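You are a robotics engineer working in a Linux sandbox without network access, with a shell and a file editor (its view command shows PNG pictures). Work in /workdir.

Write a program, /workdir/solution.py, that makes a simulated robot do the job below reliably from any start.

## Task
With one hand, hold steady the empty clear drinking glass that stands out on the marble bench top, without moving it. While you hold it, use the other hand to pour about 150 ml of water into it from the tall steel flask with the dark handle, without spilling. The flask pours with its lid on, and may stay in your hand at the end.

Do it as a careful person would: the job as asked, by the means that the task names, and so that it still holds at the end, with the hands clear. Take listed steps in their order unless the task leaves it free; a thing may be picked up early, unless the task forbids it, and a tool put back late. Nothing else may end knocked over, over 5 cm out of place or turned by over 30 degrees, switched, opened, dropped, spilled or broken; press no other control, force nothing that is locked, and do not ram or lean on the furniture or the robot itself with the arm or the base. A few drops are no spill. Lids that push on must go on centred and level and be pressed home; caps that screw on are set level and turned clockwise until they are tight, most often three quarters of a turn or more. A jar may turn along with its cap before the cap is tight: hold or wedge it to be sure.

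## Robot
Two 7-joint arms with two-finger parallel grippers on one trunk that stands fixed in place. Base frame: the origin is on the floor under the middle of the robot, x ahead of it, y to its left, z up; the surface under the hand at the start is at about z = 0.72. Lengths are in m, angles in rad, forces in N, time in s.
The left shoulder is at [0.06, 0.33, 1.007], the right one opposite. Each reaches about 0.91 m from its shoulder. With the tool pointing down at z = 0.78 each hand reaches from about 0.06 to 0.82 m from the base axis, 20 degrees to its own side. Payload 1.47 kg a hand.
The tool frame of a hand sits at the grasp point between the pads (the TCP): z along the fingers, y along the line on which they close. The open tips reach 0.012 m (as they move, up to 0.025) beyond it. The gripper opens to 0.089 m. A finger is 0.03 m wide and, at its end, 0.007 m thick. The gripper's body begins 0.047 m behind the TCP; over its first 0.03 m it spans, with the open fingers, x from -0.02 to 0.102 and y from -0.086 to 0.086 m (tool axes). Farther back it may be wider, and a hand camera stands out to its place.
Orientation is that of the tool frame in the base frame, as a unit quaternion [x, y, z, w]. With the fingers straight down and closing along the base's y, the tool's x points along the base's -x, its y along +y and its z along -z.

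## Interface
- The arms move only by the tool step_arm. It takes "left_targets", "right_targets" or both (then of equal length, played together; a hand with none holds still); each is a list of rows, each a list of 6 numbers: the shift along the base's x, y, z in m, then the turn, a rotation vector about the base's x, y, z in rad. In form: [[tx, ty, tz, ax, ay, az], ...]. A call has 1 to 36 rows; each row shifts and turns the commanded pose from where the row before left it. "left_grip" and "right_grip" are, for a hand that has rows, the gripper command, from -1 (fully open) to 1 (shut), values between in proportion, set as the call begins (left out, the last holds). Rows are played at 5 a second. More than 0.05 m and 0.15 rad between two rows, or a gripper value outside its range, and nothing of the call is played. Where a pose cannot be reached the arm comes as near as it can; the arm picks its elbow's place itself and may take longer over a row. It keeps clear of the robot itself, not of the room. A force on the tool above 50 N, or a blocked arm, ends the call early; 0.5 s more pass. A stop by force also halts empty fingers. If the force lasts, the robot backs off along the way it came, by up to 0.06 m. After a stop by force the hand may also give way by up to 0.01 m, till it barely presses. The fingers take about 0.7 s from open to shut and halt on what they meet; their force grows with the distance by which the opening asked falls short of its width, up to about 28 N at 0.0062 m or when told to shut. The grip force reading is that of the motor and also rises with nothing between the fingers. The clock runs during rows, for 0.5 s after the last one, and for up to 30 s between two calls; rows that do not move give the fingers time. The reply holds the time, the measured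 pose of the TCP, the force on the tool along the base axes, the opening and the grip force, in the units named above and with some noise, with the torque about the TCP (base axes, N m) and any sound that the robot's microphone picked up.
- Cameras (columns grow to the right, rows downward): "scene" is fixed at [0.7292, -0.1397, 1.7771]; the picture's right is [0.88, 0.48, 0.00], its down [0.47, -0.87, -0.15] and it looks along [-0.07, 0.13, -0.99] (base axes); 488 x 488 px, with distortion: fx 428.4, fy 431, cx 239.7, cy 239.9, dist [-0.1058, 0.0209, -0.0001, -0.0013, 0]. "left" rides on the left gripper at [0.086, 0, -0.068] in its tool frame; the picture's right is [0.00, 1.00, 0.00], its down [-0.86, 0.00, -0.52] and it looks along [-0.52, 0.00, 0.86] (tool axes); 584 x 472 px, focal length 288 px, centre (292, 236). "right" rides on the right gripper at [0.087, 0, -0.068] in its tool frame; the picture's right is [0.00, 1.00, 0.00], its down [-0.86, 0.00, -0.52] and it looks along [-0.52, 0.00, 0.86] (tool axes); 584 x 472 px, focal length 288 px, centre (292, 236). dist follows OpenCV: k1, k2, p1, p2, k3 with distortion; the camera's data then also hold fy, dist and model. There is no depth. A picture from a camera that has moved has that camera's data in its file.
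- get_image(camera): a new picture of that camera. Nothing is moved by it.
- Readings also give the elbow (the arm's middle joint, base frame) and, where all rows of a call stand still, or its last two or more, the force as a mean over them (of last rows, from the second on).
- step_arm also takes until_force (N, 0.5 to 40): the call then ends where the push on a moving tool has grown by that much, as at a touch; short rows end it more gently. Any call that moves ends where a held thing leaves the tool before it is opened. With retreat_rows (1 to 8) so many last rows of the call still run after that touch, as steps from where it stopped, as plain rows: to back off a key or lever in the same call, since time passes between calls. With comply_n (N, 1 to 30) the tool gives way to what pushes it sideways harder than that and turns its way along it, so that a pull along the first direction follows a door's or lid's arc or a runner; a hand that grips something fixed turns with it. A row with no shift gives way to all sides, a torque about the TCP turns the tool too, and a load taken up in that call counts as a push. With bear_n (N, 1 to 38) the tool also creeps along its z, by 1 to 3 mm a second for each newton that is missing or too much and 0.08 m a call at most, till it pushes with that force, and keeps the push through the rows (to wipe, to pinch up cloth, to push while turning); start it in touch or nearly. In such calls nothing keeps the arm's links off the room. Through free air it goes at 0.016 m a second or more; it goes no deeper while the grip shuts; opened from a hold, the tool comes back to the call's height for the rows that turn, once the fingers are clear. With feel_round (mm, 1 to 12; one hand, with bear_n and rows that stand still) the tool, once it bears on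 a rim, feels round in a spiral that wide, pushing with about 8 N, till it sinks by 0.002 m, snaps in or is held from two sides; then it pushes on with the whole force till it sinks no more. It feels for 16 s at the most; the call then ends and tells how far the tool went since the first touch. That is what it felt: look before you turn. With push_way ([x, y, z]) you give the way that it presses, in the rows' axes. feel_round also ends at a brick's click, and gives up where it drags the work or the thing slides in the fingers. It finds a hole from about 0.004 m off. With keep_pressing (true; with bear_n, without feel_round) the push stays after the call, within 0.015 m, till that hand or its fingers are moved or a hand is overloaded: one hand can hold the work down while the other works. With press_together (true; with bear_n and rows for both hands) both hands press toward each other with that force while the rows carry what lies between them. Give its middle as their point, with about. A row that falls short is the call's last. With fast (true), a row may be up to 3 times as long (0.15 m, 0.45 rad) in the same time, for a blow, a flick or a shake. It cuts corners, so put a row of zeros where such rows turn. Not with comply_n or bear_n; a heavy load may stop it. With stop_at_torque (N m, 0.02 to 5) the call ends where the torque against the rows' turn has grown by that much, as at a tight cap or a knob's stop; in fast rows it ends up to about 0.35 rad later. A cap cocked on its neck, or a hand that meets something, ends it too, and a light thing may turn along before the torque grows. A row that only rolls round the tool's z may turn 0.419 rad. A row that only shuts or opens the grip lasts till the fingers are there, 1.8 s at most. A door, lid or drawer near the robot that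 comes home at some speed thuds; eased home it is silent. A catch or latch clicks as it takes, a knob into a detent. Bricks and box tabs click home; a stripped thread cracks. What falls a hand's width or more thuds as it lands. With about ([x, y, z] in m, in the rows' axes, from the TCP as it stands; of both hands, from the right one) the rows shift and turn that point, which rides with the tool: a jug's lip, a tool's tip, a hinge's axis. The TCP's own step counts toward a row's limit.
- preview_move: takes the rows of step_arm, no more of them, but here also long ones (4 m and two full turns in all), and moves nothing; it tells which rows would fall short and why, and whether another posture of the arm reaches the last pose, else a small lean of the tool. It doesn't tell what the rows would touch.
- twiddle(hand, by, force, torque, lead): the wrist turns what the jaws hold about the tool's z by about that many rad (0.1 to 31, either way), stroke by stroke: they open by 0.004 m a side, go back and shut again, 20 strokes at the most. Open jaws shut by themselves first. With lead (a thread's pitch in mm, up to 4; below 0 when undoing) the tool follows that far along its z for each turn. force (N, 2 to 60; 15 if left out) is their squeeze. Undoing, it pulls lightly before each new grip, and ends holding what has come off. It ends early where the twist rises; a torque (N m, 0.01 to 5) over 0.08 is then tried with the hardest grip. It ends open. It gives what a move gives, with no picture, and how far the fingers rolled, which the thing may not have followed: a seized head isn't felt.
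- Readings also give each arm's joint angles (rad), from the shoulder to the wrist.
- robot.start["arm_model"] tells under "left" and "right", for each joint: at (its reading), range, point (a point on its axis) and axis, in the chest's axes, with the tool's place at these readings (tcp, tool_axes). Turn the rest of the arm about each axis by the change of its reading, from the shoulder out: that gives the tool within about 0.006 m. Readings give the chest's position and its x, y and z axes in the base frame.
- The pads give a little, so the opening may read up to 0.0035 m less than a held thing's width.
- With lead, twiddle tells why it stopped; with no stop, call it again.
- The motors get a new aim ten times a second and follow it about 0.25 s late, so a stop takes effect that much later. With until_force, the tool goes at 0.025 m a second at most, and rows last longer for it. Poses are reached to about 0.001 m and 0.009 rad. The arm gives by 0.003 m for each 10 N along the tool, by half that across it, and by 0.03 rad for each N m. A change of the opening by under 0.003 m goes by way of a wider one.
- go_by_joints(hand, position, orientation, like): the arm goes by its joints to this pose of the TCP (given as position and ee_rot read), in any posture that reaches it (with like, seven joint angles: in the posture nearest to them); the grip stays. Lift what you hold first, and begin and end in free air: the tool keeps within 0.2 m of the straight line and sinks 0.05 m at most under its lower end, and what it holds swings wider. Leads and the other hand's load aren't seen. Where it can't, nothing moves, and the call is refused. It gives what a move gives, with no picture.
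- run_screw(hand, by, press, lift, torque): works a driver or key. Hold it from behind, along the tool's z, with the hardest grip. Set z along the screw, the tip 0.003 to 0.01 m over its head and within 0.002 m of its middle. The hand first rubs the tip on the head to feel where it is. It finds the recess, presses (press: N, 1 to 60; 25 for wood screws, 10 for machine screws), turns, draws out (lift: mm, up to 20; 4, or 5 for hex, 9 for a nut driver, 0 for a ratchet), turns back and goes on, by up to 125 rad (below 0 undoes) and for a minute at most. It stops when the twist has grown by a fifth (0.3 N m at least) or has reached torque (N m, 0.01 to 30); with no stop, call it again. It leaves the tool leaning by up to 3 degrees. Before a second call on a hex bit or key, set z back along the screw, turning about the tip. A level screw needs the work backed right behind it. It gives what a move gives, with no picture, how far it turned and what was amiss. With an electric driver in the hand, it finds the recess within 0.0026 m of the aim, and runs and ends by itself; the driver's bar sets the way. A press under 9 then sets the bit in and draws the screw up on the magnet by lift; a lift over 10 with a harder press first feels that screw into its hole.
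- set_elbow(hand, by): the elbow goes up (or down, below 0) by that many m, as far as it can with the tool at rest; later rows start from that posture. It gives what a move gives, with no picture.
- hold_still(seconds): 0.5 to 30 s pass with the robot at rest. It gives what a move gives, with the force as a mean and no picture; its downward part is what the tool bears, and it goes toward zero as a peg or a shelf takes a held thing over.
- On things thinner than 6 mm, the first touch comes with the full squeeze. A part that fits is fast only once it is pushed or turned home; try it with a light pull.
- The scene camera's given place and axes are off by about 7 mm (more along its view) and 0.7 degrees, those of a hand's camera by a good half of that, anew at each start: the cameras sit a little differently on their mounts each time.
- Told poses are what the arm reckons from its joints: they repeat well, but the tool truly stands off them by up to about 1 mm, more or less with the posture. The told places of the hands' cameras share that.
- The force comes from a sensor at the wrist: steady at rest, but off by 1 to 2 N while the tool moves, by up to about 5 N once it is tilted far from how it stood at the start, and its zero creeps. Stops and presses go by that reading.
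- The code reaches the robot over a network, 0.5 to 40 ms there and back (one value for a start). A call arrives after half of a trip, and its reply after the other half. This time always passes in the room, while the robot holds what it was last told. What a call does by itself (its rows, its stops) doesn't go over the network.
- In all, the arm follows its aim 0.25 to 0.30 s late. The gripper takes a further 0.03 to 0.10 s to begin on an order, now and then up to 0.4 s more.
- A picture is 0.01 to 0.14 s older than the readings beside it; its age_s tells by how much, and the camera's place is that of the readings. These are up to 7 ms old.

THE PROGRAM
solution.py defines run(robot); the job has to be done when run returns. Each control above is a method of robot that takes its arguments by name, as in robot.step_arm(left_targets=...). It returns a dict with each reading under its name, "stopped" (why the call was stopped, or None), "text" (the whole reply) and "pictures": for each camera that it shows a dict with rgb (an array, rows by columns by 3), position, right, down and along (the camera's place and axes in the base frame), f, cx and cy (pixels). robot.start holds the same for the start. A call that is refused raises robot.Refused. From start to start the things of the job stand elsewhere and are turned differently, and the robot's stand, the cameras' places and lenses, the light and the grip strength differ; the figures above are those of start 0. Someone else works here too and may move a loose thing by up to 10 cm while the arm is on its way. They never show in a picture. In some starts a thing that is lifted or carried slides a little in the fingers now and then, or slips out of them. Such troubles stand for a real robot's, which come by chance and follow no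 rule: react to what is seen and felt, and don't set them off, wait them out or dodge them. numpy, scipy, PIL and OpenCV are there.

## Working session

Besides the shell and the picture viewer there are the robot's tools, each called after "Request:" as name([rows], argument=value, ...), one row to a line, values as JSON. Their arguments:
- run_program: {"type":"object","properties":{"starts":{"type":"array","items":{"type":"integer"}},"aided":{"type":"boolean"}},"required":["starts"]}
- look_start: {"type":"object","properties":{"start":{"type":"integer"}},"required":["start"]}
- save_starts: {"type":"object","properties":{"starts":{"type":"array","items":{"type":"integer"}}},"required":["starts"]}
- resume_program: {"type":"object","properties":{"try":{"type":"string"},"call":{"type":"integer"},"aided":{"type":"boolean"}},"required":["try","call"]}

Start 0 reads:
clock: 0.0
left_position: [0.3675, 0.1348, 1.101]
left_ee_rot: [0.001, 1.0, 0.0, 0.0]
left_wrist_force: [0.0, 0.0, 0.0]
left_moment: [0.0, 0.0, 0.0]
left_width: 0.0888
left_grip_force: 0.1
left_joint angles: [1.227, -0.449, -0.504, 2.026, -0.211, 1.517, -2.367]
left_elbow: [0.055, 0.4189, 1.291]
right_position: [0.4115, -0.2118, 1.0904]
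right_ee_rot: [0.0, 1.0, 0.0, 0.0]
right_wrist_force: [0.0, 0.0, 0.0]
right_moment: [0.0, 0.0, 0.0]
right_width: 0.0888
right_grip_force: 0.1
right_joint angles: [1.457, -0.613, -0.813, 2.023, -0.431, 1.569, -2.395]
right_elbow: [0.0819, -0.4721, 1.2678]
chest position: [0.0, -0.0002, 1.007]
chest axes: [[1.0, -0.0002, 0.0], [0.0002, 1.0, 0.0], [0.0, 0.0, 1.0]]
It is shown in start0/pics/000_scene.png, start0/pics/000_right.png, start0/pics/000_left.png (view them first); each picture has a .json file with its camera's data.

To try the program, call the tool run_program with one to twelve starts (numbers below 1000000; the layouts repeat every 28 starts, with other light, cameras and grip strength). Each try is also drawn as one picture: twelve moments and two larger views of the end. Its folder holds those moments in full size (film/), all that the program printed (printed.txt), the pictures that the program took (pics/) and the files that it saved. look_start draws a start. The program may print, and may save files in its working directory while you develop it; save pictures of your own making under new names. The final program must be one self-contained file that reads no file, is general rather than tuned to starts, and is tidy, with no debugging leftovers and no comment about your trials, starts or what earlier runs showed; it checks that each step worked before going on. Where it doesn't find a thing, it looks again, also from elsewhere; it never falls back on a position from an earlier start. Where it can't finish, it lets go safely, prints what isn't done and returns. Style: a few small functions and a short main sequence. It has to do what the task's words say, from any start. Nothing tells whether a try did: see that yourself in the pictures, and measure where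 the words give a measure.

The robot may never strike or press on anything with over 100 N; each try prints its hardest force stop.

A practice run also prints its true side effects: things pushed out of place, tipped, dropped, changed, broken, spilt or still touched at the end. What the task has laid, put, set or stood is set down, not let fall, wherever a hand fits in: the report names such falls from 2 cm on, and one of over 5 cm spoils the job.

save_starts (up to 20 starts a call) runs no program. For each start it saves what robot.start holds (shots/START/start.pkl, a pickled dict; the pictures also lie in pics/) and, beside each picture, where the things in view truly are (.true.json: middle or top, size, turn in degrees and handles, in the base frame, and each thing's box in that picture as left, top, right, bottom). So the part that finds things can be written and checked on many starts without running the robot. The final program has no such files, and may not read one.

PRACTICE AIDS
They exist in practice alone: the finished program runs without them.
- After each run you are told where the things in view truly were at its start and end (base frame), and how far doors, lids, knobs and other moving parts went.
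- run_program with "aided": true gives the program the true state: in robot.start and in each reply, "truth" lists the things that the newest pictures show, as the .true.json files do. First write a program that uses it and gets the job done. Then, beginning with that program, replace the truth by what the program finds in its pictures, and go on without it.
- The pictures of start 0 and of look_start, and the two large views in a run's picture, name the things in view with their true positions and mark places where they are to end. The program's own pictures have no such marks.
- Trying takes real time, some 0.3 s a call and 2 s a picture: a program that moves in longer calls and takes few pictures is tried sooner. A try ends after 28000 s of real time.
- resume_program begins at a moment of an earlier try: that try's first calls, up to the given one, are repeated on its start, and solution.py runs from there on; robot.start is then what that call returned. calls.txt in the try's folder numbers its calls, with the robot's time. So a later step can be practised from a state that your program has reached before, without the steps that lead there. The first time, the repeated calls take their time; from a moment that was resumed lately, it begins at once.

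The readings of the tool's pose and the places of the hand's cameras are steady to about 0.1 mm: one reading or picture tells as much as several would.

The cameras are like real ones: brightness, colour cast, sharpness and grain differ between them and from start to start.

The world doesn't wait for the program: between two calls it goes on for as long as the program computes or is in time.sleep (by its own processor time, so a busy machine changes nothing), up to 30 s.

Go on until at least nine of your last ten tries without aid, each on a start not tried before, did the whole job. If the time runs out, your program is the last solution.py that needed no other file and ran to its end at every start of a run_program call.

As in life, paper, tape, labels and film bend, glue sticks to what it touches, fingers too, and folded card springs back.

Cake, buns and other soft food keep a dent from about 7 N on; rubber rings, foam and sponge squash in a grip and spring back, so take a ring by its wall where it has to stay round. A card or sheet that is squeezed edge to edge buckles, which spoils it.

```bash
cd /workdir; ls -laR . | head -50; cat start0/pics/*.json; nproc; free -g; python3 --version
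```

```text
.:
total 16
drwxr-xr-x  4 agent agent 4096 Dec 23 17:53 .
drwxr-xr-x 22 root  root  4096 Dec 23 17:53 ..
drwxr-xr-x  2 agent agent 4096 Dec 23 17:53 pics
drwxr-xr-x  3 agent agent 4096 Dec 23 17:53 start0

./pics:
total 8
drwxr-xr-x 2 agent agent 4096 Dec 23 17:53 .
drwxr-xr-x 4 agent agent 4096 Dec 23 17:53 ..

./start0:
total 12
drwxr-xr-x 3 agent agent 4096 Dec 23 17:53 .
drwxr-xr-x 4 agent agent 4096 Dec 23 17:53 ..
drwxr-xr-x 2 agent agent 4096 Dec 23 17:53 pics

./start0/pics:
total 1096
drwxr-xr-x 2 agent agent   4096 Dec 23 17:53 .
drwxr-xr-x 3 agent agent   4096 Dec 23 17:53 ..
-rw-r--r-- 1 agent agent    195 Jan  1  1970 000_left.json
-rw-r--r-- 1 agent agent 373927 Jan  1  1970 000_left.png
-rw-r--r-- 1 agent agent    194 Jan  1  1970 000_right.json
-rw-r--r-- 1 agent agent 356198 Jan  1  1970 000_right.png
-rw-r--r-- 1 agent agent    278 Jan  1  1970 000_scene.json
-rw-r--r-- 1 agent agent 365495 Jan  1  1970 000_scene.png
{"position": [0.281, 0.1337, 1.1692], "right": [0.0007, 1.0, -0.0003], "down": [0.8563, -0.0005, 0.5165], "along": [0.5165, -0.0006, -0.8563], "f": 287.9, "cx": 292.0, "cy": 236.0, "age_s": 0.03}{"position": [0.3235, -0.2109, 1.1585], "right": [0.0005, 1.0, 0.0], "down": [0.8558, -0.0005, 0.5172], "along": [0.5172, -0.0002, -0.8558], "f": 287.9, "cx": 292.0, "cy": 236.0, "age_s": 0.016}{"position": [0.7292, -0.1397, 1.7771], "right": [0.8784, 0.4778, 0.0], "down": [0.4724, -0.8685, -0.1502], "along": [-0.0718, 0.1319, -0.9887], "f": 428.4, "cx": 239.7, "cy": 239.9, "fy": 431.0, "dist": [-0.1058, 0.0209, -0.0001, -0.0013, 0], "model": "radial", "age_s": 0.045}2
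               total        used        free      shared  buff/cache   available
Mem:               3           0           3           0           0           3
Swap:              0           0           0
Python 3.13.15
```

View /workdir/start0/pics/000_scene.png

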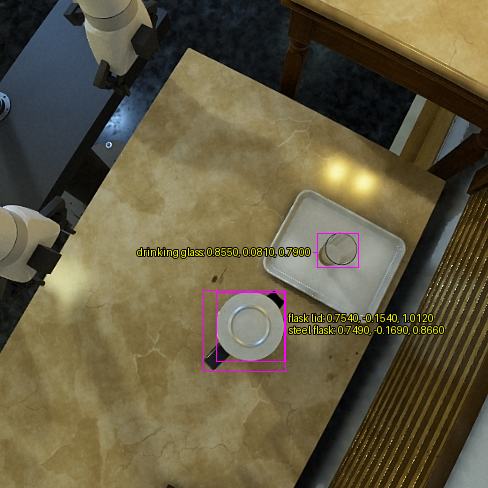

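View /workdir/start0/pics/000_right.png

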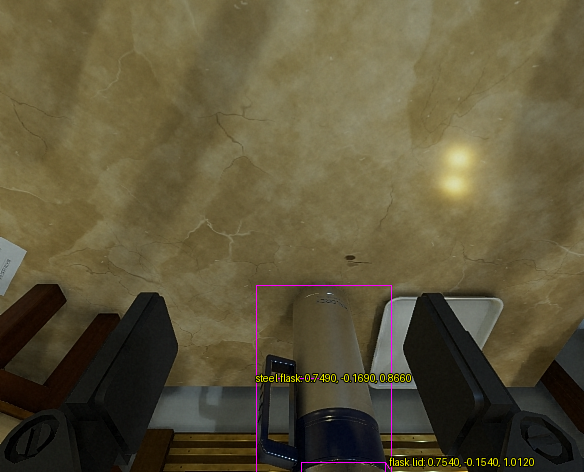

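View /workdir/start0/pics/000_left.png

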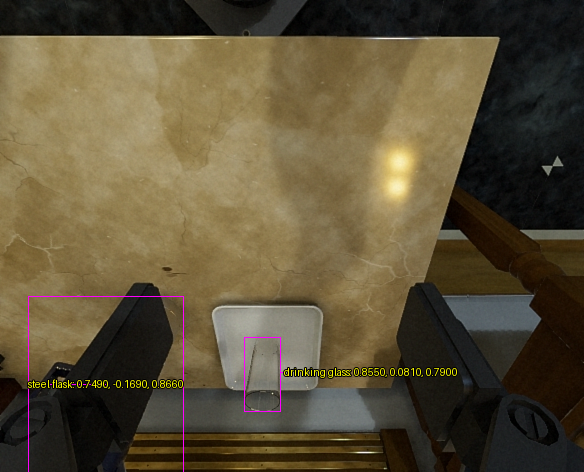

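Request:
save_starts(starts=[0,1,2,3,4,5,6,7,8,9,10,11,12,13,14,15,16,17,18,19])

```text
shots/0: start.pkl, pics/000_scene.true.json, pics/000_right.true.json, pics/000_left.true.json
shots/1: start.pkl, pics/000_scene.true.json, pics/000_right.true.json, pics/000_left.true.json
shots/2: start.pkl, pics/000_scene.true.json, pics/000_right.true.json, pics/000_left.true.json
shots/3: start.pkl, pics/000_scene.true.json, pics/000_right.true.json, pics/000_left.true.json
shots/4: start.pkl, pics/000_scene.true.json, pics/000_right.true.json, pics/000_left.true.json
shots/5: start.pkl, pics/000_scene.true.json, pics/000_right.true.json, pics/000_left.true.json
shots/6: start.pkl, pics/000_scene.true.json, pics/000_right.true.json, pics/000_left.true.json
shots/7: start.pkl, pics/000_scene.true.json, pics/000_right.true.json, pics/000_left.true.json
shots/8: start.pkl, pics/000_scene.true.json, pics/000_right.true.json, pics/000_left.true.json
shots/9: start.pkl, pics/000_scene.true.json, pics/000_right.true.json, pics/000_left.true.json
shots/10: start.pkl, pics/000_scene.true.json, pics/000_right.true.json, pics/000_left.true.json
shots/11: start.pkl, pics/000_scene.true.json, pics/000_right.true.json, pics/000_left.true.json
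shots/12: start.pkl, pics/000_scene.true.json, pics/000_right.true.json, pics/000_left.true.json
shots/13: start.pkl, pics/000_scene.true.json, pics/000_right.true.json, pics/000_left.true.json
shots/14: start.pkl, pics/000_scene.true.json, pics/000_right.true.json, pics/000_left.true.json
shots/15: start.pkl, pics/000_scene.true.json, pics/000_right.true.json, pics/000_left.true.json
shots/16: start.pkl, pics/000_scene.true.json, pics/000_right.true.json, pics/000_left.true.json
shots/17: start.pkl, pics/000_scene.true.json, pics/000_right.true.json, pics/000_left.true.json
shots/18: start.pkl, pics/000_scene.true.json, pics/000_right.true.json, pics/000_left.true.json
shots/19: start.pkl, pics/000_scene.true.json, pics/000_right.true.json, pics/000_left.true.json
```

```bash
cd /workdir; ls shots/0 shots/0/pics; cat shots/0/pics/000_scene.true.json; echo; cat shots/1/pics/000_scene.true.json; python3 -c "
import pickle
s=pickle.load(open('shots/0/start.pkl','rb'))
for k,v in s.items():
    if k!='pictures': print(k,':',v)
for k,v in s['pictures'].items(): print(k,{a:(b if a!='rgb' else b.shape) for a,b in v.items()})
"; pip list 2>/dev/null
```

```text
shots/0:
pics
start.pkl

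shots/0/pics:
000_left.json
000_left.png
000_left.true.json
000_right.json
000_right.png
000_right.true.json
000_scene.json
000_scene.png
000_scene.true.json
{"time_s": 0.0, "things": [{"name": "drinking glass", "centre": [0.855, 0.081, 0.79], "size": [0.071, 0.071, 0.132], "yaw": -90.0, "tilt": 0, "foot_top_z": [0.724, 0.856], "box": [317, 233, 358, 267]}, {"name": "steel flask", "centre": [0.749, -0.169, 0.866], "size": [0.18, 0.114, 0.292], "yaw": -107.0, "tilt": 0, "foot_top_z": [0.72, 1.012], "handles": [[0.725, -0.249, 0.933]], "box": [203, 290, 285, 371]}, {"name": "flask lid", "centre": [0.754, -0.154, 1.012], "size": [0.117, 0.117, 0.044], "yaw": -107.0, "tilt": 0, "foot_top_z": [0.99, 1.034], "box": [216, 292, 284, 361]}]}
{"time_s": 0.0, "things": [{"name": "drinking glass", "centre": [0.736, 0.045, 0.79], "size": [0.071, 0.071, 0.132], "yaw": -90.0, "tilt": 0, "foot_top_z": [0.724, 0.856], "box": [312, 241, 356, 285]}, {"name": "steel flask", "centre": [0.63, -0.183, 0.866], "size": [0.18, 0.114, 0.292], "yaw": 31.0, "tilt": 0, "foot_top_z": [0.72, 1.012], "handles": [[0.703, -0.14, 0.933]], "box": [164, 312, 281, 364]}, {"name": "flask lid", "centre": [0.617, -0.191, 1.012], "size": [0.117, 0.117, 0.044], "yaw": 31.0, "tilt": 0, "foot_top_z": [0.99, 1.034], "box": [173, 283, 253, 364]}]}stopped : None
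text : clock: 0.0
left_position: [0.3675, 0.1348, 1.101]
left_ee_rot: [0.001, 1.0, 0.0, 0.0]
left_wrist_force: [0.0, 0.0, 0.0]
left_moment: [0.0, 0.0, 0.0]
left_width: 0.0888
left_grip_force: 0.1
left_joint angles: [1.227, -0.449, -0.504, 2.026, -0.211, 1.517, -2.367]
left_elbow: [0.055, 0.4189, 1.291]
right_position: [0.4115, -0.2118, 1.0904]
right_ee_rot: [0.0, 1.0, 0.0, 0.0]
right_wrist_force: [0.0, 0.0, 0.0]
right_moment: [0.0, 0.0, 0.0]
right_width: 0.0888
right_grip_force: 0.1
right_joint angles: [1.457, -0.613, -0.813, 2.023, -0.431, 1.569, -2.395]
right_elbow: [0.0819, -0.4721, 1.2678]
chest position: [0.0, -0.0002, 1.007]
chest axes: [[1.0, -0.0002, 0.0], [0.0002, 1.0, 0.0], [0.0, 0.0, 1.0]]
clock : 0.0
left_position : [0.3675, 0.1348, 1.101]
left_ee_rot : [0.001, 1.0, 0.0, 0.0]
left_wrist_force : [0.0, 0.0, 0.0]
left_moment : [0.0, 0.0, 0.0]
left_width : 0.0888
left_grip_force : 0.1
left_joint angles : [1.227, -0.449, -0.504, 2.026, -0.211, 1.517, -2.367]
left_elbow : [0.055, 0.4189, 1.291]
right_position : [0.4115, -0.2118, 1.0904]
right_ee_rot : [0.0, 1.0, 0.0, 0.0]
right_wrist_force : [0.0, 0.0, 0.0]
right_moment : [0.0, 0.0, 0.0]
right_width : 0.0888
right_grip_force : 0.1
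right_joint angles : [1.457, -0.613, -0.813, 2.023, -0.431, 1.569, -2.395]
right_elbow : [0.0819, -0.4721, 1.2678]
chest position : [0.0, -0.0002, 1.007]
chest axes : [[1.0, -0.0002, 0.0], [0.0002, 1.0, 0.0], [0.0, 0.0, 1.0]]
arm_model : {'left': {'at': [1.22644, -0.44838, -0.50492, 2.02545, -0.21118, 1.51634, -2.36614], 'range': [[-3.05433, 3.05433], [-2.02458, 2.05949], [-3.05433, 3.05433], [-0.05236, 3.15905], [-3.05433, 3.05433], [-1.65806, 3.10669], [-3.05433, 3.05433]], 'point': [[0.06, 0.33, 0.0], [0.06, 0.33, 0.0], [0.0171, 0.4496, 0.264], [0.055, 0.4192, 0.284], [0.3134, 0.1883, 0.3408], [0.3134, 0.1883, 0.3408], [0.3676, 0.1351, 0.2438]], 'axis': [[0.0, 0.0, -1.0], [0.9413, 0.3375, 0.0], [0.1463, -0.4081, -0.9011], [0.6767, 0.7058, -0.2097], [-0.7125, 0.6995, 0.0549], [0.7005, 0.7136, -0.0005], [0.0006, 0.0001, 1.0]], 'slides': [False, False, False, False, False, False, False], 'tcp': [0.3675, 0.135, 0.094], 'tool_axes': [[-1.0, 0.0007, 0.0006], [0.0007, 1.0, -0.0001], [-0.0006, -0.0001, -1.0]]}, 'right': {'at': [1.45822, -0.61209, -0.81245, 2.02266, -0.43057, 1.5687, -2.39477], 'range': [[-3.05433, 3.05433], [-2.02458, 2.05949], [-3.05433, 3.05433], [-0.05236, 3.15905], [-3.05433, 3.05433], [-1.65806, 3.10669], [-3.05433, 3.05433]], 'point': [[0.06, -0.33, 0.0], [0.06, -0.33, 0.0], [0.0411, -0.4973, 0.2398], [0.0823, -0.4722, 0.2606], [0.3558, -0.2633, 0.3304], [0.3558, -0.2633, 0.3304], [0.4116, -0.2117, 0.2334]], 'axis': [[0.0, 0.0, 1.0], [-0.9937, 0.1124, 0.0], [-0.0646, -0.5709, 0.8185], [-0.6166, 0.6677, 0.4171], [0.7341, 0.679, -0.0019], [-0.679, 0.7341, -0.0003], [0.0003, -0.0001, -1.0]], 'slides': [False, False, False, False, False, False, False], 'tcp': [0.4116, -0.2117, 0.0836], 'tool_axes': [[-1.0, 0.0004, -0.0003], [0.0004, 1.0, -0.0001], [0.0003,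 -0.0001, -1.0]]}}
scene {'position': array([ 0.7292, -0.1397,  1.7771]), 'right': array([0.8784, 0.4778, 0.    ]), 'down': array([ 0.4724, -0.8685, -0.1502]), 'along': array([-0.0718,  0.1319, -0.9887]), 'f': 428.4, 'cx': 239.7, 'cy': 239.9, 'fy': 431.0, 'dist': array([-1.058e-01,  2.090e-02, -1.000e-04, -1.300e-03,  0.000e+00]), 'model': 'radial', 'age_s': 0.045, 'rgb': (488, 488, 3)}
right {'position': array([ 0.3235, -0.2109,  1.1585]), 'right': array([5.e-04, 1.e+00, 0.e+00]), 'down': array([ 8.558e-01, -5.000e-04,  5.172e-01]), 'along': array([ 5.172e-01, -2.000e-04, -8.558e-01]), 'f': 287.9, 'cx': 292.0, 'cy': 236.0, 'age_s': 0.016, 'rgb': (472, 584, 3)}
left {'position': array([0.281 , 0.1337, 1.1692]), 'right': array([ 7.e-04,  1.e+00, -3.e-04]), 'down': array([ 8.563e-01, -5.000e-04,  5.165e-01]), 'along': array([ 5.165e-01, -6.000e-04, -8.563e-01]), 'f': 287.9, 'cx': 292.0, 'cy': 236.0, 'age_s': 0.03, 'rgb': (472, 584, 3)}
```

Request:
save_starts(starts=[20,21,22,23,24,25,26,27,28,29,30,31,32,33,34,35,36,37,38,39])

```text
shots/20: start.pkl, pics/000_scene.true.json, pics/000_right.true.json, pics/000_left.true.json
shots/21: start.pkl, pics/000_scene.true.json, pics/000_right.true.json, pics/000_left.true.json
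shots/22: start.pkl, pics/000_scene.true.json, pics/000_right.true.json, pics/000_left.true.json
shots/23: start.pkl, pics/000_scene.true.json, pics/000_right.true.json, pics/000_left.true.json
shots/24: start.pkl, pics/000_scene.true.json, pics/000_right.true.json, pics/000_left.true.json
shots/25: start.pkl, pics/000_scene.true.json, pics/000_right.true.json, pics/000_left.true.json
shots/26: start.pkl, pics/000_scene.true.json, pics/000_right.true.json, pics/000_left.true.json
shots/27: start.pkl, pics/000_scene.true.json, pics/000_right.true.json, pics/000_left.true.json
shots/28: start.pkl, pics/000_scene.true.json, pics/000_right.true.json, pics/000_left.true.json
shots/29: start.pkl, pics/000_scene.true.json, pics/000_right.true.json, pics/000_left.true.json
shots/30: start.pkl, pics/000_scene.true.json, pics/000_right.true.json, pics/000_left.true.json
shots/31: start.pkl, pics/000_scene.true.json, pics/000_right.true.json, pics/000_left.true.json
shots/32: start.pkl, pics/000_scene.true.json, pics/000_right.true.json, pics/000_left.true.json
shots/33: start.pkl, pics/000_scene.true.json, pics/000_right.true.json, pics/000_left.true.json
shots/34: start.pkl, pics/000_scene.true.json, pics/000_right.true.json, pics/000_left.true.json
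shots/35: start.pkl, pics/000_scene.true.json, pics/000_right.true.json, pics/000_left.true.json
shots/36: start.pkl, pics/000_scene.true.json, pics/000_right.true.json, pics/000_left.true.json
shots/37: start.pkl, pics/000_scene.true.json, pics/000_right.true.json, pics/000_left.true.json
shots/38: start.pkl, pics/000_scene.true.json, pics/000_right.true.json, pics/000_left.true.json
shots/39: start.pkl, pics/000_scene.true.json, pics/000_right.true.json, pics/000_left.true.json
```

```bash
cd /workdir; mkdir -p dev; cat > dev/list.py <<'E'
import json,pickle,numpy as np
from PIL import Image,ImageDraw
for s in range(40):
    t=json.load(open(f'shots/{s}/pics/000_scene.true.json'))['things']
    st=pickle.load(open(f'shots/{s}/start.pkl','rb'))
    print(s, [(x['name'],x['centre'],x['yaw'],x['size'] if s<3 or x['size'] not in ([0.071, 0.071, 0.132],[0.18, 0.114, 0.292]) else '',x['foot_top_z']) for x in t if x['name']!='flask lid'], st['left_position'],st['right_position'],st['pictures']['scene']['position'],st['pictures']['scene']['rgb'].shape, st['chest position'])
for k in range(2):
    im=Image.new('RGB',(488*4,488*4))
    for i in range(16):
        s=k*16+i
        p=Image.open(f'shots/{s}/pics/000_scene.png'); ImageDraw.Draw(p).text((5,5),str(s),fill='red',font_size=24)
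        im.paste(p,(488*(i%4),488*(i//4)))
    im.save(f'dev/sheet{k}.png')
E
python3 dev/list.py
```

```text
0 [('drinking glass', [0.855, 0.081, 0.79], -90.0, [0.071, 0.071, 0.132], [0.724, 0.856]), ('steel flask', [0.749, -0.169, 0.866], -107.0, [0.18, 0.114, 0.292], [0.72, 1.012])] [0.3675, 0.1348, 1.101] [0.4115, -0.2118, 1.0904] [ 0.7292 -0.1397  1.7771] (488, 488, 3) [0.0, -0.0002, 1.007]
1 [('drinking glass', [0.736, 0.045, 0.79], -90.0, [0.071, 0.071, 0.132], [0.724, 0.856]), ('steel flask', [0.63, -0.183, 0.866], 31.0, [0.18, 0.114, 0.292], [0.72, 1.012])] [0.3787, 0.1, 1.1207] [0.3672, -0.1366, 1.1326] [ 0.6823 -0.2169  1.719 ] (488, 488, 3) [0.0001, 0.0001, 1.0071]
2 [('drinking glass', [0.786, 0.131, 0.79], -90.0, [0.071, 0.071, 0.132], [0.724, 0.856]), ('steel flask', [0.758, -0.174, 0.866], -148.0, [0.18, 0.114, 0.292], [0.72, 1.012])] [0.3497, 0.1765, 1.1501] [0.3514, -0.1724, 1.1577] [ 0.6562 -0.0116  1.8109] (488, 488, 3) [0.0001, 0.0001, 1.007]
3 [('drinking glass', [0.686, 0.015, 0.79], -90.0, '', [0.724, 0.856]), ('steel flask', [0.689, -0.267, 0.866], -64.0, '', [0.72, 1.012])] [0.3779, 0.0998, 1.1303] [0.3884, -0.2513, 1.1035] [ 0.6702 -0.1552  1.7714] (488, 488, 3) [0.0001, 0.0001, 1.0071]
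4 [('drinking glass', [0.511, 0.081, 0.79], -90.0, '', [0.724, 0.856]), ('steel flask', [0.663, -0.286, 0.866], -177.0, '', [0.72, 1.012])] [0.3652, 0.1418, 1.1853] [0.3453, -0.1843, 1.1774] [ 0.4203 -0.0598  1.7964] (488, 488, 3) [-0.0003, -0.0001, 1.007]
5 [('drinking glass', [0.547, 0.081, 0.79], -90.0, '', [0.724, 0.856]), ('steel flask', [0.567, -0.136, 0.866], -6.0, '', [0.72, 1.012]), ('white tray', [0.558, 0.088, 0.729], -90.0, [0.231, 0.297, 0.019], [0.72, 0.739])] [0.3439, 0.1875, 1.1066] [0.3475, -0.1811, 1.1102] [0.3262 0.1341 1.6765] (488, 488, 3) [0.0, 0.0, 1.0071]
6 [('drinking glass', [0.643, 0.081, 0.79], -90.0, '', [0.724, 0.856]), ('steel flask', [0.628, -0.168, 0.866], 114.0, '', [0.72, 1.012])] [0.3564, 0.162, 1.1074] [0.373, -0.1185, 1.1731] [ 0.6977 -0.0127  1.7239] (488, 488, 3) [0.0, -0.0, 1.0071]
7 [('drinking glass', [0.736, 0.071, 0.79], -90.0, '', [0.724, 0.856]), ('steel flask', [0.678, -0.246, 0.866], -72.0, '', [0.72, 1.012])] [0.3618, 0.1502, 1.1766] [0.3609, -0.151, 1.1965] [ 0.6849 -0.284   1.7784] (488, 488, 3) [-0.0, 0.0001, 1.007]
8 [('drinking glass', [0.736, -0.069, 0.79], -90.0, '', [0.724, 0.856]), ('steel flask', [0.67, -0.297, 0.866], 128.0, '', [0.72, 1.012])] [0.3795, 0.0965, 1.1447] [0.3787, -0.2653, 1.1208] [0.6605 0.0062 1.7687] (488, 488, 3) [0.0, -0.0001, 1.0071]
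9 [('drinking glass', [0.608, 0.031, 0.79], -90.0, '', [0.724, 0.856]), ('steel flask', [0.785, -0.258, 0.866], 55.0, '', [0.72, 1.012])] [0.3633, 0.1465, 1.1009] [0.3566, -0.1609, 1.1354] [0.5399 0.0608 1.7948] (488, 488, 3) [-0.0001, 0.0001, 1.007]
10 [('drinking glass', [0.536, 0.081, 0.79], -90.0, '', [0.724, 0.856]), ('steel flask', [0.567, -0.316, 0.866], 44.0, '', [0.72, 1.012])] [0.3635, 0.1458, 1.149] [0.3458, -0.1844, 1.141] [ 0.46   -0.2814  1.7818] (488, 488, 3) [-0.0002, -0.0003, 1.007]
11 [('drinking glass', [0.718, 0.081, 0.79], -90.0, '', [0.724, 0.856]), ('steel flask', [0.61, -0.155, 0.866], 156.0, '', [0.72, 1.012])] [0.3508, 0.1747, 1.1727] [0.361, -0.1507, 1.1629] [ 0.768  -0.2107  1.7267] (488, 488, 3) [-0.0001, -0.0001, 1.0071]
12 [('drinking glass', [0.719, 0.081, 0.79], -90.0, '', [0.724, 0.856]), ('steel flask', [0.833, -0.154, 0.866], 55.0, '', [0.72, 1.012])] [0.3541, 0.168, 1.162] [0.3587, -0.1564, 1.182] [0.6415 0.0151 1.8329] (488, 488, 3) [0.0, 0.0001, 1.0069]
13 [('drinking glass', [0.736, -0.04, 0.79], -90.0, '', [0.724, 0.856]), ('steel flask', [0.607, -0.278, 0.866], -133.0, '', [0.72, 1.012])] [0.3768, 0.1058, 1.1329] [0.3248, -0.2186, 1.1929] [ 0.6376 -0.0945  1.7611] (488, 488, 3) [-0.0002, 0.0003, 1.007]
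14 [('drinking glass', [0.613, 0.031, 0.79], -90.0, '', [0.724, 0.856]), ('steel flask', [0.616, -0.227, 0.866], 55.0, '', [0.72, 1.012])] [0.3688, 0.1318, 1.0933] [0.3282, -0.2138, 1.1543] [ 0.7104 -0.2871  1.6939] (488, 488, 3) [0.0001, 0.0001, 1.007]
15 [('drinking glass', [0.778, 0.081, 0.79], -90.0, '', [0.724, 0.856]), ('steel flask', [0.611, -0.158, 0.866], -53.0, '', [0.72, 1.012])] [0.3712, 0.1238, 1.1881] [0.3592, -0.1545, 1.1295] [6.4090e-01 1.5000e-03 1.7806e+00] (488, 488, 3) [-0.0, 0.0002, 1.0069]
16 [('drinking glass', [0.686, 0.041, 0.79], -90.0, '', [0.724, 0.856]), ('steel flask', [0.7, -0.232, 0.866], 41.0, '', [0.72, 1.012])] [0.3713, 0.1244, 1.109] [0.3636, -0.1442, 1.1094] [ 0.7423 -0.0895  1.7555] (488, 488, 3) [-0.0001, -0.0001, 1.007]Traceback (most recent call last):
  File "/workdir/dev/list.py", line 6, in <module>
    print(s, [(x['name'],x['centre'],x['yaw'],x['size'] if s<3 or x['size'] not in ([0.071, 0.071, 0.132],[0.18, 0.114, 0.292]) else '',x['foot_top_z']) for x in t if x['name']!='flask lid'], st['left_position'],st['right_position'],st['pictures']['scene']['position'],st['pictures']['scene']['rgb'].shape, st['chest position'])
                                     ~^^^^^^^
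KeyError: 'yaw'
```

View /workdir/dev/sheet0.png

```text
The path /workdir/dev/sheet0.png does not exist. Please provide a valid path.
```

View /workdir/dev/sheet1.png

```text
The path /workdir/dev/sheet1.png does not exist. Please provide a valid path.
```

```bash
cd /workdir; sed -i "s/x\['yaw'\]/x.get('yaw')/; s/x\['foot_top_z'\]/x.get('foot_top_z')/; s/x\['centre'\]/x.get('centre')/; s/x\['size'\]/x.get('size')/g" dev/list.py; python3 dev/list.py | tail -23; cat shots/17/pics/000_scene.true.json; cat shots/*/pics/*.true.json | grep -o '"name": "[^"]*"' | sort | uniq -c
```

```text
17 [('drinking glass', [0.8, 0.081, 0.79], -90.0, '', [0.724, 0.856]), ('steel flask', [0.729, -0.239, 0.866], -71.0, '', [0.72, 1.012]), ('right dressing table drawer', [0.682, 0.79, 0.946], None, None, None)] [0.3613, 0.5943, 1.1214] [0.4058, -0.2217, 1.1029] [0.7392 0.0194 1.9631] (488, 488, 3) [0.0, 0.0, 1.007]
18 [('drinking glass', [0.571, 0.081, 0.79], -90.0, '', [0.724, 0.856]), ('steel flask', [0.601, -0.292, 0.866], -176.0, '', [0.72, 1.012])] [0.3613, 0.1511, 1.1584] [0.3321, -0.2069, 1.1748] [ 0.7896 -0.0443  1.7189] (488, 488, 3) [-0.0001, -0.0001, 1.0069]
19 [('drinking glass', [0.773, 0.031, 0.79], -90.0, '', [0.724, 0.856]), ('steel flask', [0.611, -0.27, 0.866], -87.0, '', [0.72, 1.012])] [0.3741, 0.1152, 1.0895] [0.3401, -0.1949, 1.13] [ 0.6275 -0.0539  1.762 ] (488, 488, 3) [-0.0, 0.0, 1.0069]
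20 [('drinking glass', [0.619, 0.131, 0.79], -90.0, '', [0.724, 0.856]), ('steel flask', [0.809, -0.115, 0.866], 116.0, '', [0.72, 1.012])] [0.3996, 0.2335, 1.1036] [0.368, -0.1342, 1.1108] [ 0.699  -0.0118  1.7875] (488, 488, 3) [-0.0002, 0.0, 1.007]
21 [('drinking glass', [0.736, -0.117, 0.79], -90.0, '', [0.724, 0.856]), ('steel flask', [0.66, -0.349, 0.866], -74.0, '', [0.72, 1.012])] [0.3835, 0.0819, 1.1498] [0.3445, -0.3086, 1.1296] [ 0.7486 -0.1737  1.7697] (488, 488, 3) [-0.0, 0.0001, 1.0068]
22 [('drinking glass', [0.686, 0.062, 0.79], -90.0, '', [0.724, 0.856]), ('steel flask', [0.659, -0.281, 0.866], 154.0, '', [0.72, 1.012])] [0.3755, 0.1113, 1.1868] [0.3633, -0.145, 1.1152] [ 0.8112 -0.5089  2.0576] (488, 488, 3) [0.0001, -0.0001, 1.007]
23 [('drinking glass', [0.605, 0.081, 0.79], -90.0, '', [0.724, 0.856]), ('steel flask', [0.743, -0.132, 0.866], 171.0, '', [0.72, 1.012])] [0.349, 0.1779, 1.1064] [0.3628, -0.1466, 1.1202] [6.8750e-01 8.0000e-04 1.7632e+00] (488, 488, 3) [-0.0001, -0.0001, 1.007]
24 [('drinking glass', [0.67, 0.031, 0.79], -90.0, '', [0.724, 0.856]), ('steel flask', [0.644, -0.332, 0.866], -74.0, '', [0.72, 1.012])] [0.3828, 0.0843, 1.1285] [0.3802, -0.2644, 1.1149] [ 0.6514 -0.0915  1.765 ] (488, 488, 3) [-0.0, -0.0001, 1.0068]
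25 [('drinking glass', [0.686, 0.057, 0.79], -90.0, '', [0.724, 0.856]), ('steel flask', [0.624, -0.198, 0.866], 137.0, '', [0.72, 1.012])] [0.371, 0.1271, 1.1313] [0.3611, -0.152, 1.152] [ 0.6324 -0.1795  1.7353] (488, 488, 3) [0.0001, -0.0, 1.0071]
26 [('drinking glass', [0.776, 0.081, 0.79], -90.0, '', [0.724, 0.856]), ('steel flask', [0.65, -0.279, 0.866], -64.0, '', [0.72, 1.012])] [0.3533, 0.1683, 1.1013] [0.3642, -0.143, 1.1966] [ 0.706  -0.2469  1.7918] (488, 488, 3) [0.0, -0.0, 1.0071]
27 [('drinking glass', [0.776, 0.031, 0.79], -90.0, '', [0.724, 0.856]), ('steel flask', [0.721, -0.23, 0.866], 114.0, '', [0.72, 1.012])] [0.3719, 0.1226, 1.1461] [0.3638, -0.146, 1.1741] [ 0.6739 -0.1197  1.7828] (488, 488, 3) [0.0001, -0.0, 1.0071]
28 [('drinking glass', [0.855, 0.081, 0.79], -90.0, '', [0.724, 0.856]), ('steel flask', [0.749, -0.169, 0.866], -107.0, '', [0.72, 1.012])] [0.3635, 0.1463, 1.1512] [0.3608, -0.1515, 1.1143] [0.669  0.0256 1.8025] (488, 488, 3) [-0.0001, -0.0002, 1.0071]
29 [('drinking glass', [0.736, 0.045, 0.79], -90.0, '', [0.724, 0.856]), ('steel flask', [0.63, -0.183, 0.866], 31.0, '', [0.72, 1.012])] [0.3749, 0.1141, 1.1556] [0.4011, -0.2313, 1.0881] [0.6446 0.1978 1.7033] (488, 488, 3) [0.0, -0.0001, 1.0069]
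30 [('drinking glass', [0.786, 0.131, 0.79], -90.0, '', [0.724, 0.856]), ('steel flask', [0.758, -0.174, 0.866], -148.0, '', [0.72, 1.012])] [0.3397, 0.1941, 1.1833] [0.3635, -0.1449, 1.1577] [ 0.7439 -0.3206  2.1434] (488, 488, 3) [0.0002, 0.0002, 1.007]
31 [('drinking glass', [0.686, 0.015, 0.79], -90.0, '', [0.724, 0.856]), ('steel flask', [0.689, -0.267, 0.866], -64.0, '', [0.72, 1.012])] [0.3785, 0.1034, 1.1735] [0.3351, -0.2022, 1.1518] [ 0.7715 -0.2934  1.739 ] (488, 488, 3) [0.0001, 0.0, 1.0069]
32 [('drinking glass', [0.511, 0.081, 0.79], -90.0, '', [0.724, 0.856]), ('steel flask', [0.663, -0.286, 0.866], -177.0, '', [0.72, 1.012]), ('white tray', [0.522, 0.088, 0.729], -90.0, [0.231, 0.297, 0.019], [0.72, 0.739])] [0.3684, 0.1333, 1.1184] [0.4149, -0.2049, 1.0908] [0.4979 0.018  1.7953] (488, 488, 3) [-0.0001, 0.0, 1.0071]
33 [('drinking glass', [0.547, 0.081, 0.79], -90.0, '', [0.724, 0.856]), ('steel flask', [0.567, -0.136, 0.866], -6.0, '', [0.72, 1.012])] [0.3456, 0.184, 1.1351] [0.3615, -0.1516, 1.0977] [ 0.322  -0.0815  1.6908] (488, 488, 3) [0.0001, -0.0001, 1.007]
34 [('drinking glass', [0.643, 0.081, 0.79], -90.0, '', [0.724, 0.856]), ('steel flask', [0.628, -0.168, 0.866], 114.0, '', [0.72, 1.012])] [0.3621, 0.1502, 1.1507] [0.3574, -0.1597, 1.1415] [ 0.6165 -0.0535  1.7505] (488, 488, 3) [0.0001, 0.0002, 1.007]
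35 [('drinking glass', [0.736, 0.071, 0.79], -90.0, '', [0.724, 0.856]), ('steel flask', [0.678, -0.246, 0.866], -72.0, '', [0.72, 1.012])] [0.3637, 0.1453, 1.1108] [0.3682, -0.1343, 1.1814] [ 0.6419 -0.3202  1.7448] (488, 488, 3) [-0.0, 0.0001, 1.0071]
36 [('drinking glass', [0.736, -0.069, 0.79], -90.0, '', [0.724, 0.856]), ('steel flask', [0.67, -0.297, 0.866], 128.0, '', [0.72, 1.012])] [0.4571, 0.0707, 1.1447] [0.3597, -0.2916, 1.1311] [0.6261 0.0939 1.705 ] (488, 488, 3) [0.0002, -0.0, 1.0071]
37 [('drinking glass', [0.608, 0.031, 0.79], -90.0, '', [0.724, 0.856]), ('steel flask', [0.785, -0.258, 0.866], 55.0, '', [0.72, 1.012])] [0.3726, 0.1225, 1.1745] [0.3321, -0.2065, 1.1598] [ 0.8752 -0.2021  1.7727] (488, 488, 3) [0.0, 0.0001, 1.0069]
38 [('drinking glass', [0.536, 0.081, 0.79], -90.0, '', [0.724, 0.856]), ('steel flask', [0.567, -0.316, 0.866], 44.0, '', [0.72, 1.012]), ('white tray', [0.547, 0.088, 0.729], -90.0, [0.231, 0.297, 0.019], [0.72, 0.739])] [0.3815, 0.0888, 1.133] [0.3513, -0.1719, 1.1448] [ 0.6866 -0.319   1.7607] (488, 488, 3) [-0.0, 0.0001, 1.0069]
39 [('drinking glass', [0.718, 0.081, 0.79], -90.0, '', [0.724, 0.856]), ('steel flask', [0.61, -0.155, 0.866], 156.0, '', [0.72, 1.012])] [0.3657, 0.1408, 1.1781] [0.373, -0.118, 1.1877] [ 0.6648 -0.2921  1.7206] (488, 488, 3) [0.0, 0.0001, 1.007]
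{"time_s": 0.0, "things": [{"name": "drinking glass", "centre": [0.8, 0.081, 0.79], "size": [0.071, 0.071, 0.132], "yaw": -90.0, "tilt": 0, "foot_top_z": [0.724, 0.856], "box": [257, 317, 284, 344]}, {"name": "steel flask", "centre": [0.729, -0.239, 0.866], "size": [0.18, 0.114, 0.292], "yaw": -71.0, "tilt": 0, "foot_top_z": [0.72, 1.012], "handles": [[0.757, -0.318, 0.933]], "box": [104, 318, 183, 376]}, {"name": "flask lid", "centre": [0.724, -0.224, 1.012], "size": [0.117, 0.117, 0.044], "yaw": -71.0, "tilt": 0, "foot_top_z": [0.99, 1.034], "box": [112, 318, 165, 372]}, {"name": "right dressing table drawer", "centre": [0.682, 0.79, 0.946], "handles": [[0.489, 0.79, 0.958]], "moves": "slides", "axis": [-1.0, 0.0, 0.0], "now": 0.0, "shut_open": [0.0, 0.28]}]}    120 "name": "drinking glass"
    111 "name": "flask lid"
      3 "name": "right dressing table drawer"
    120 "name": "steel flask"
      9 "name": "white tray"
```

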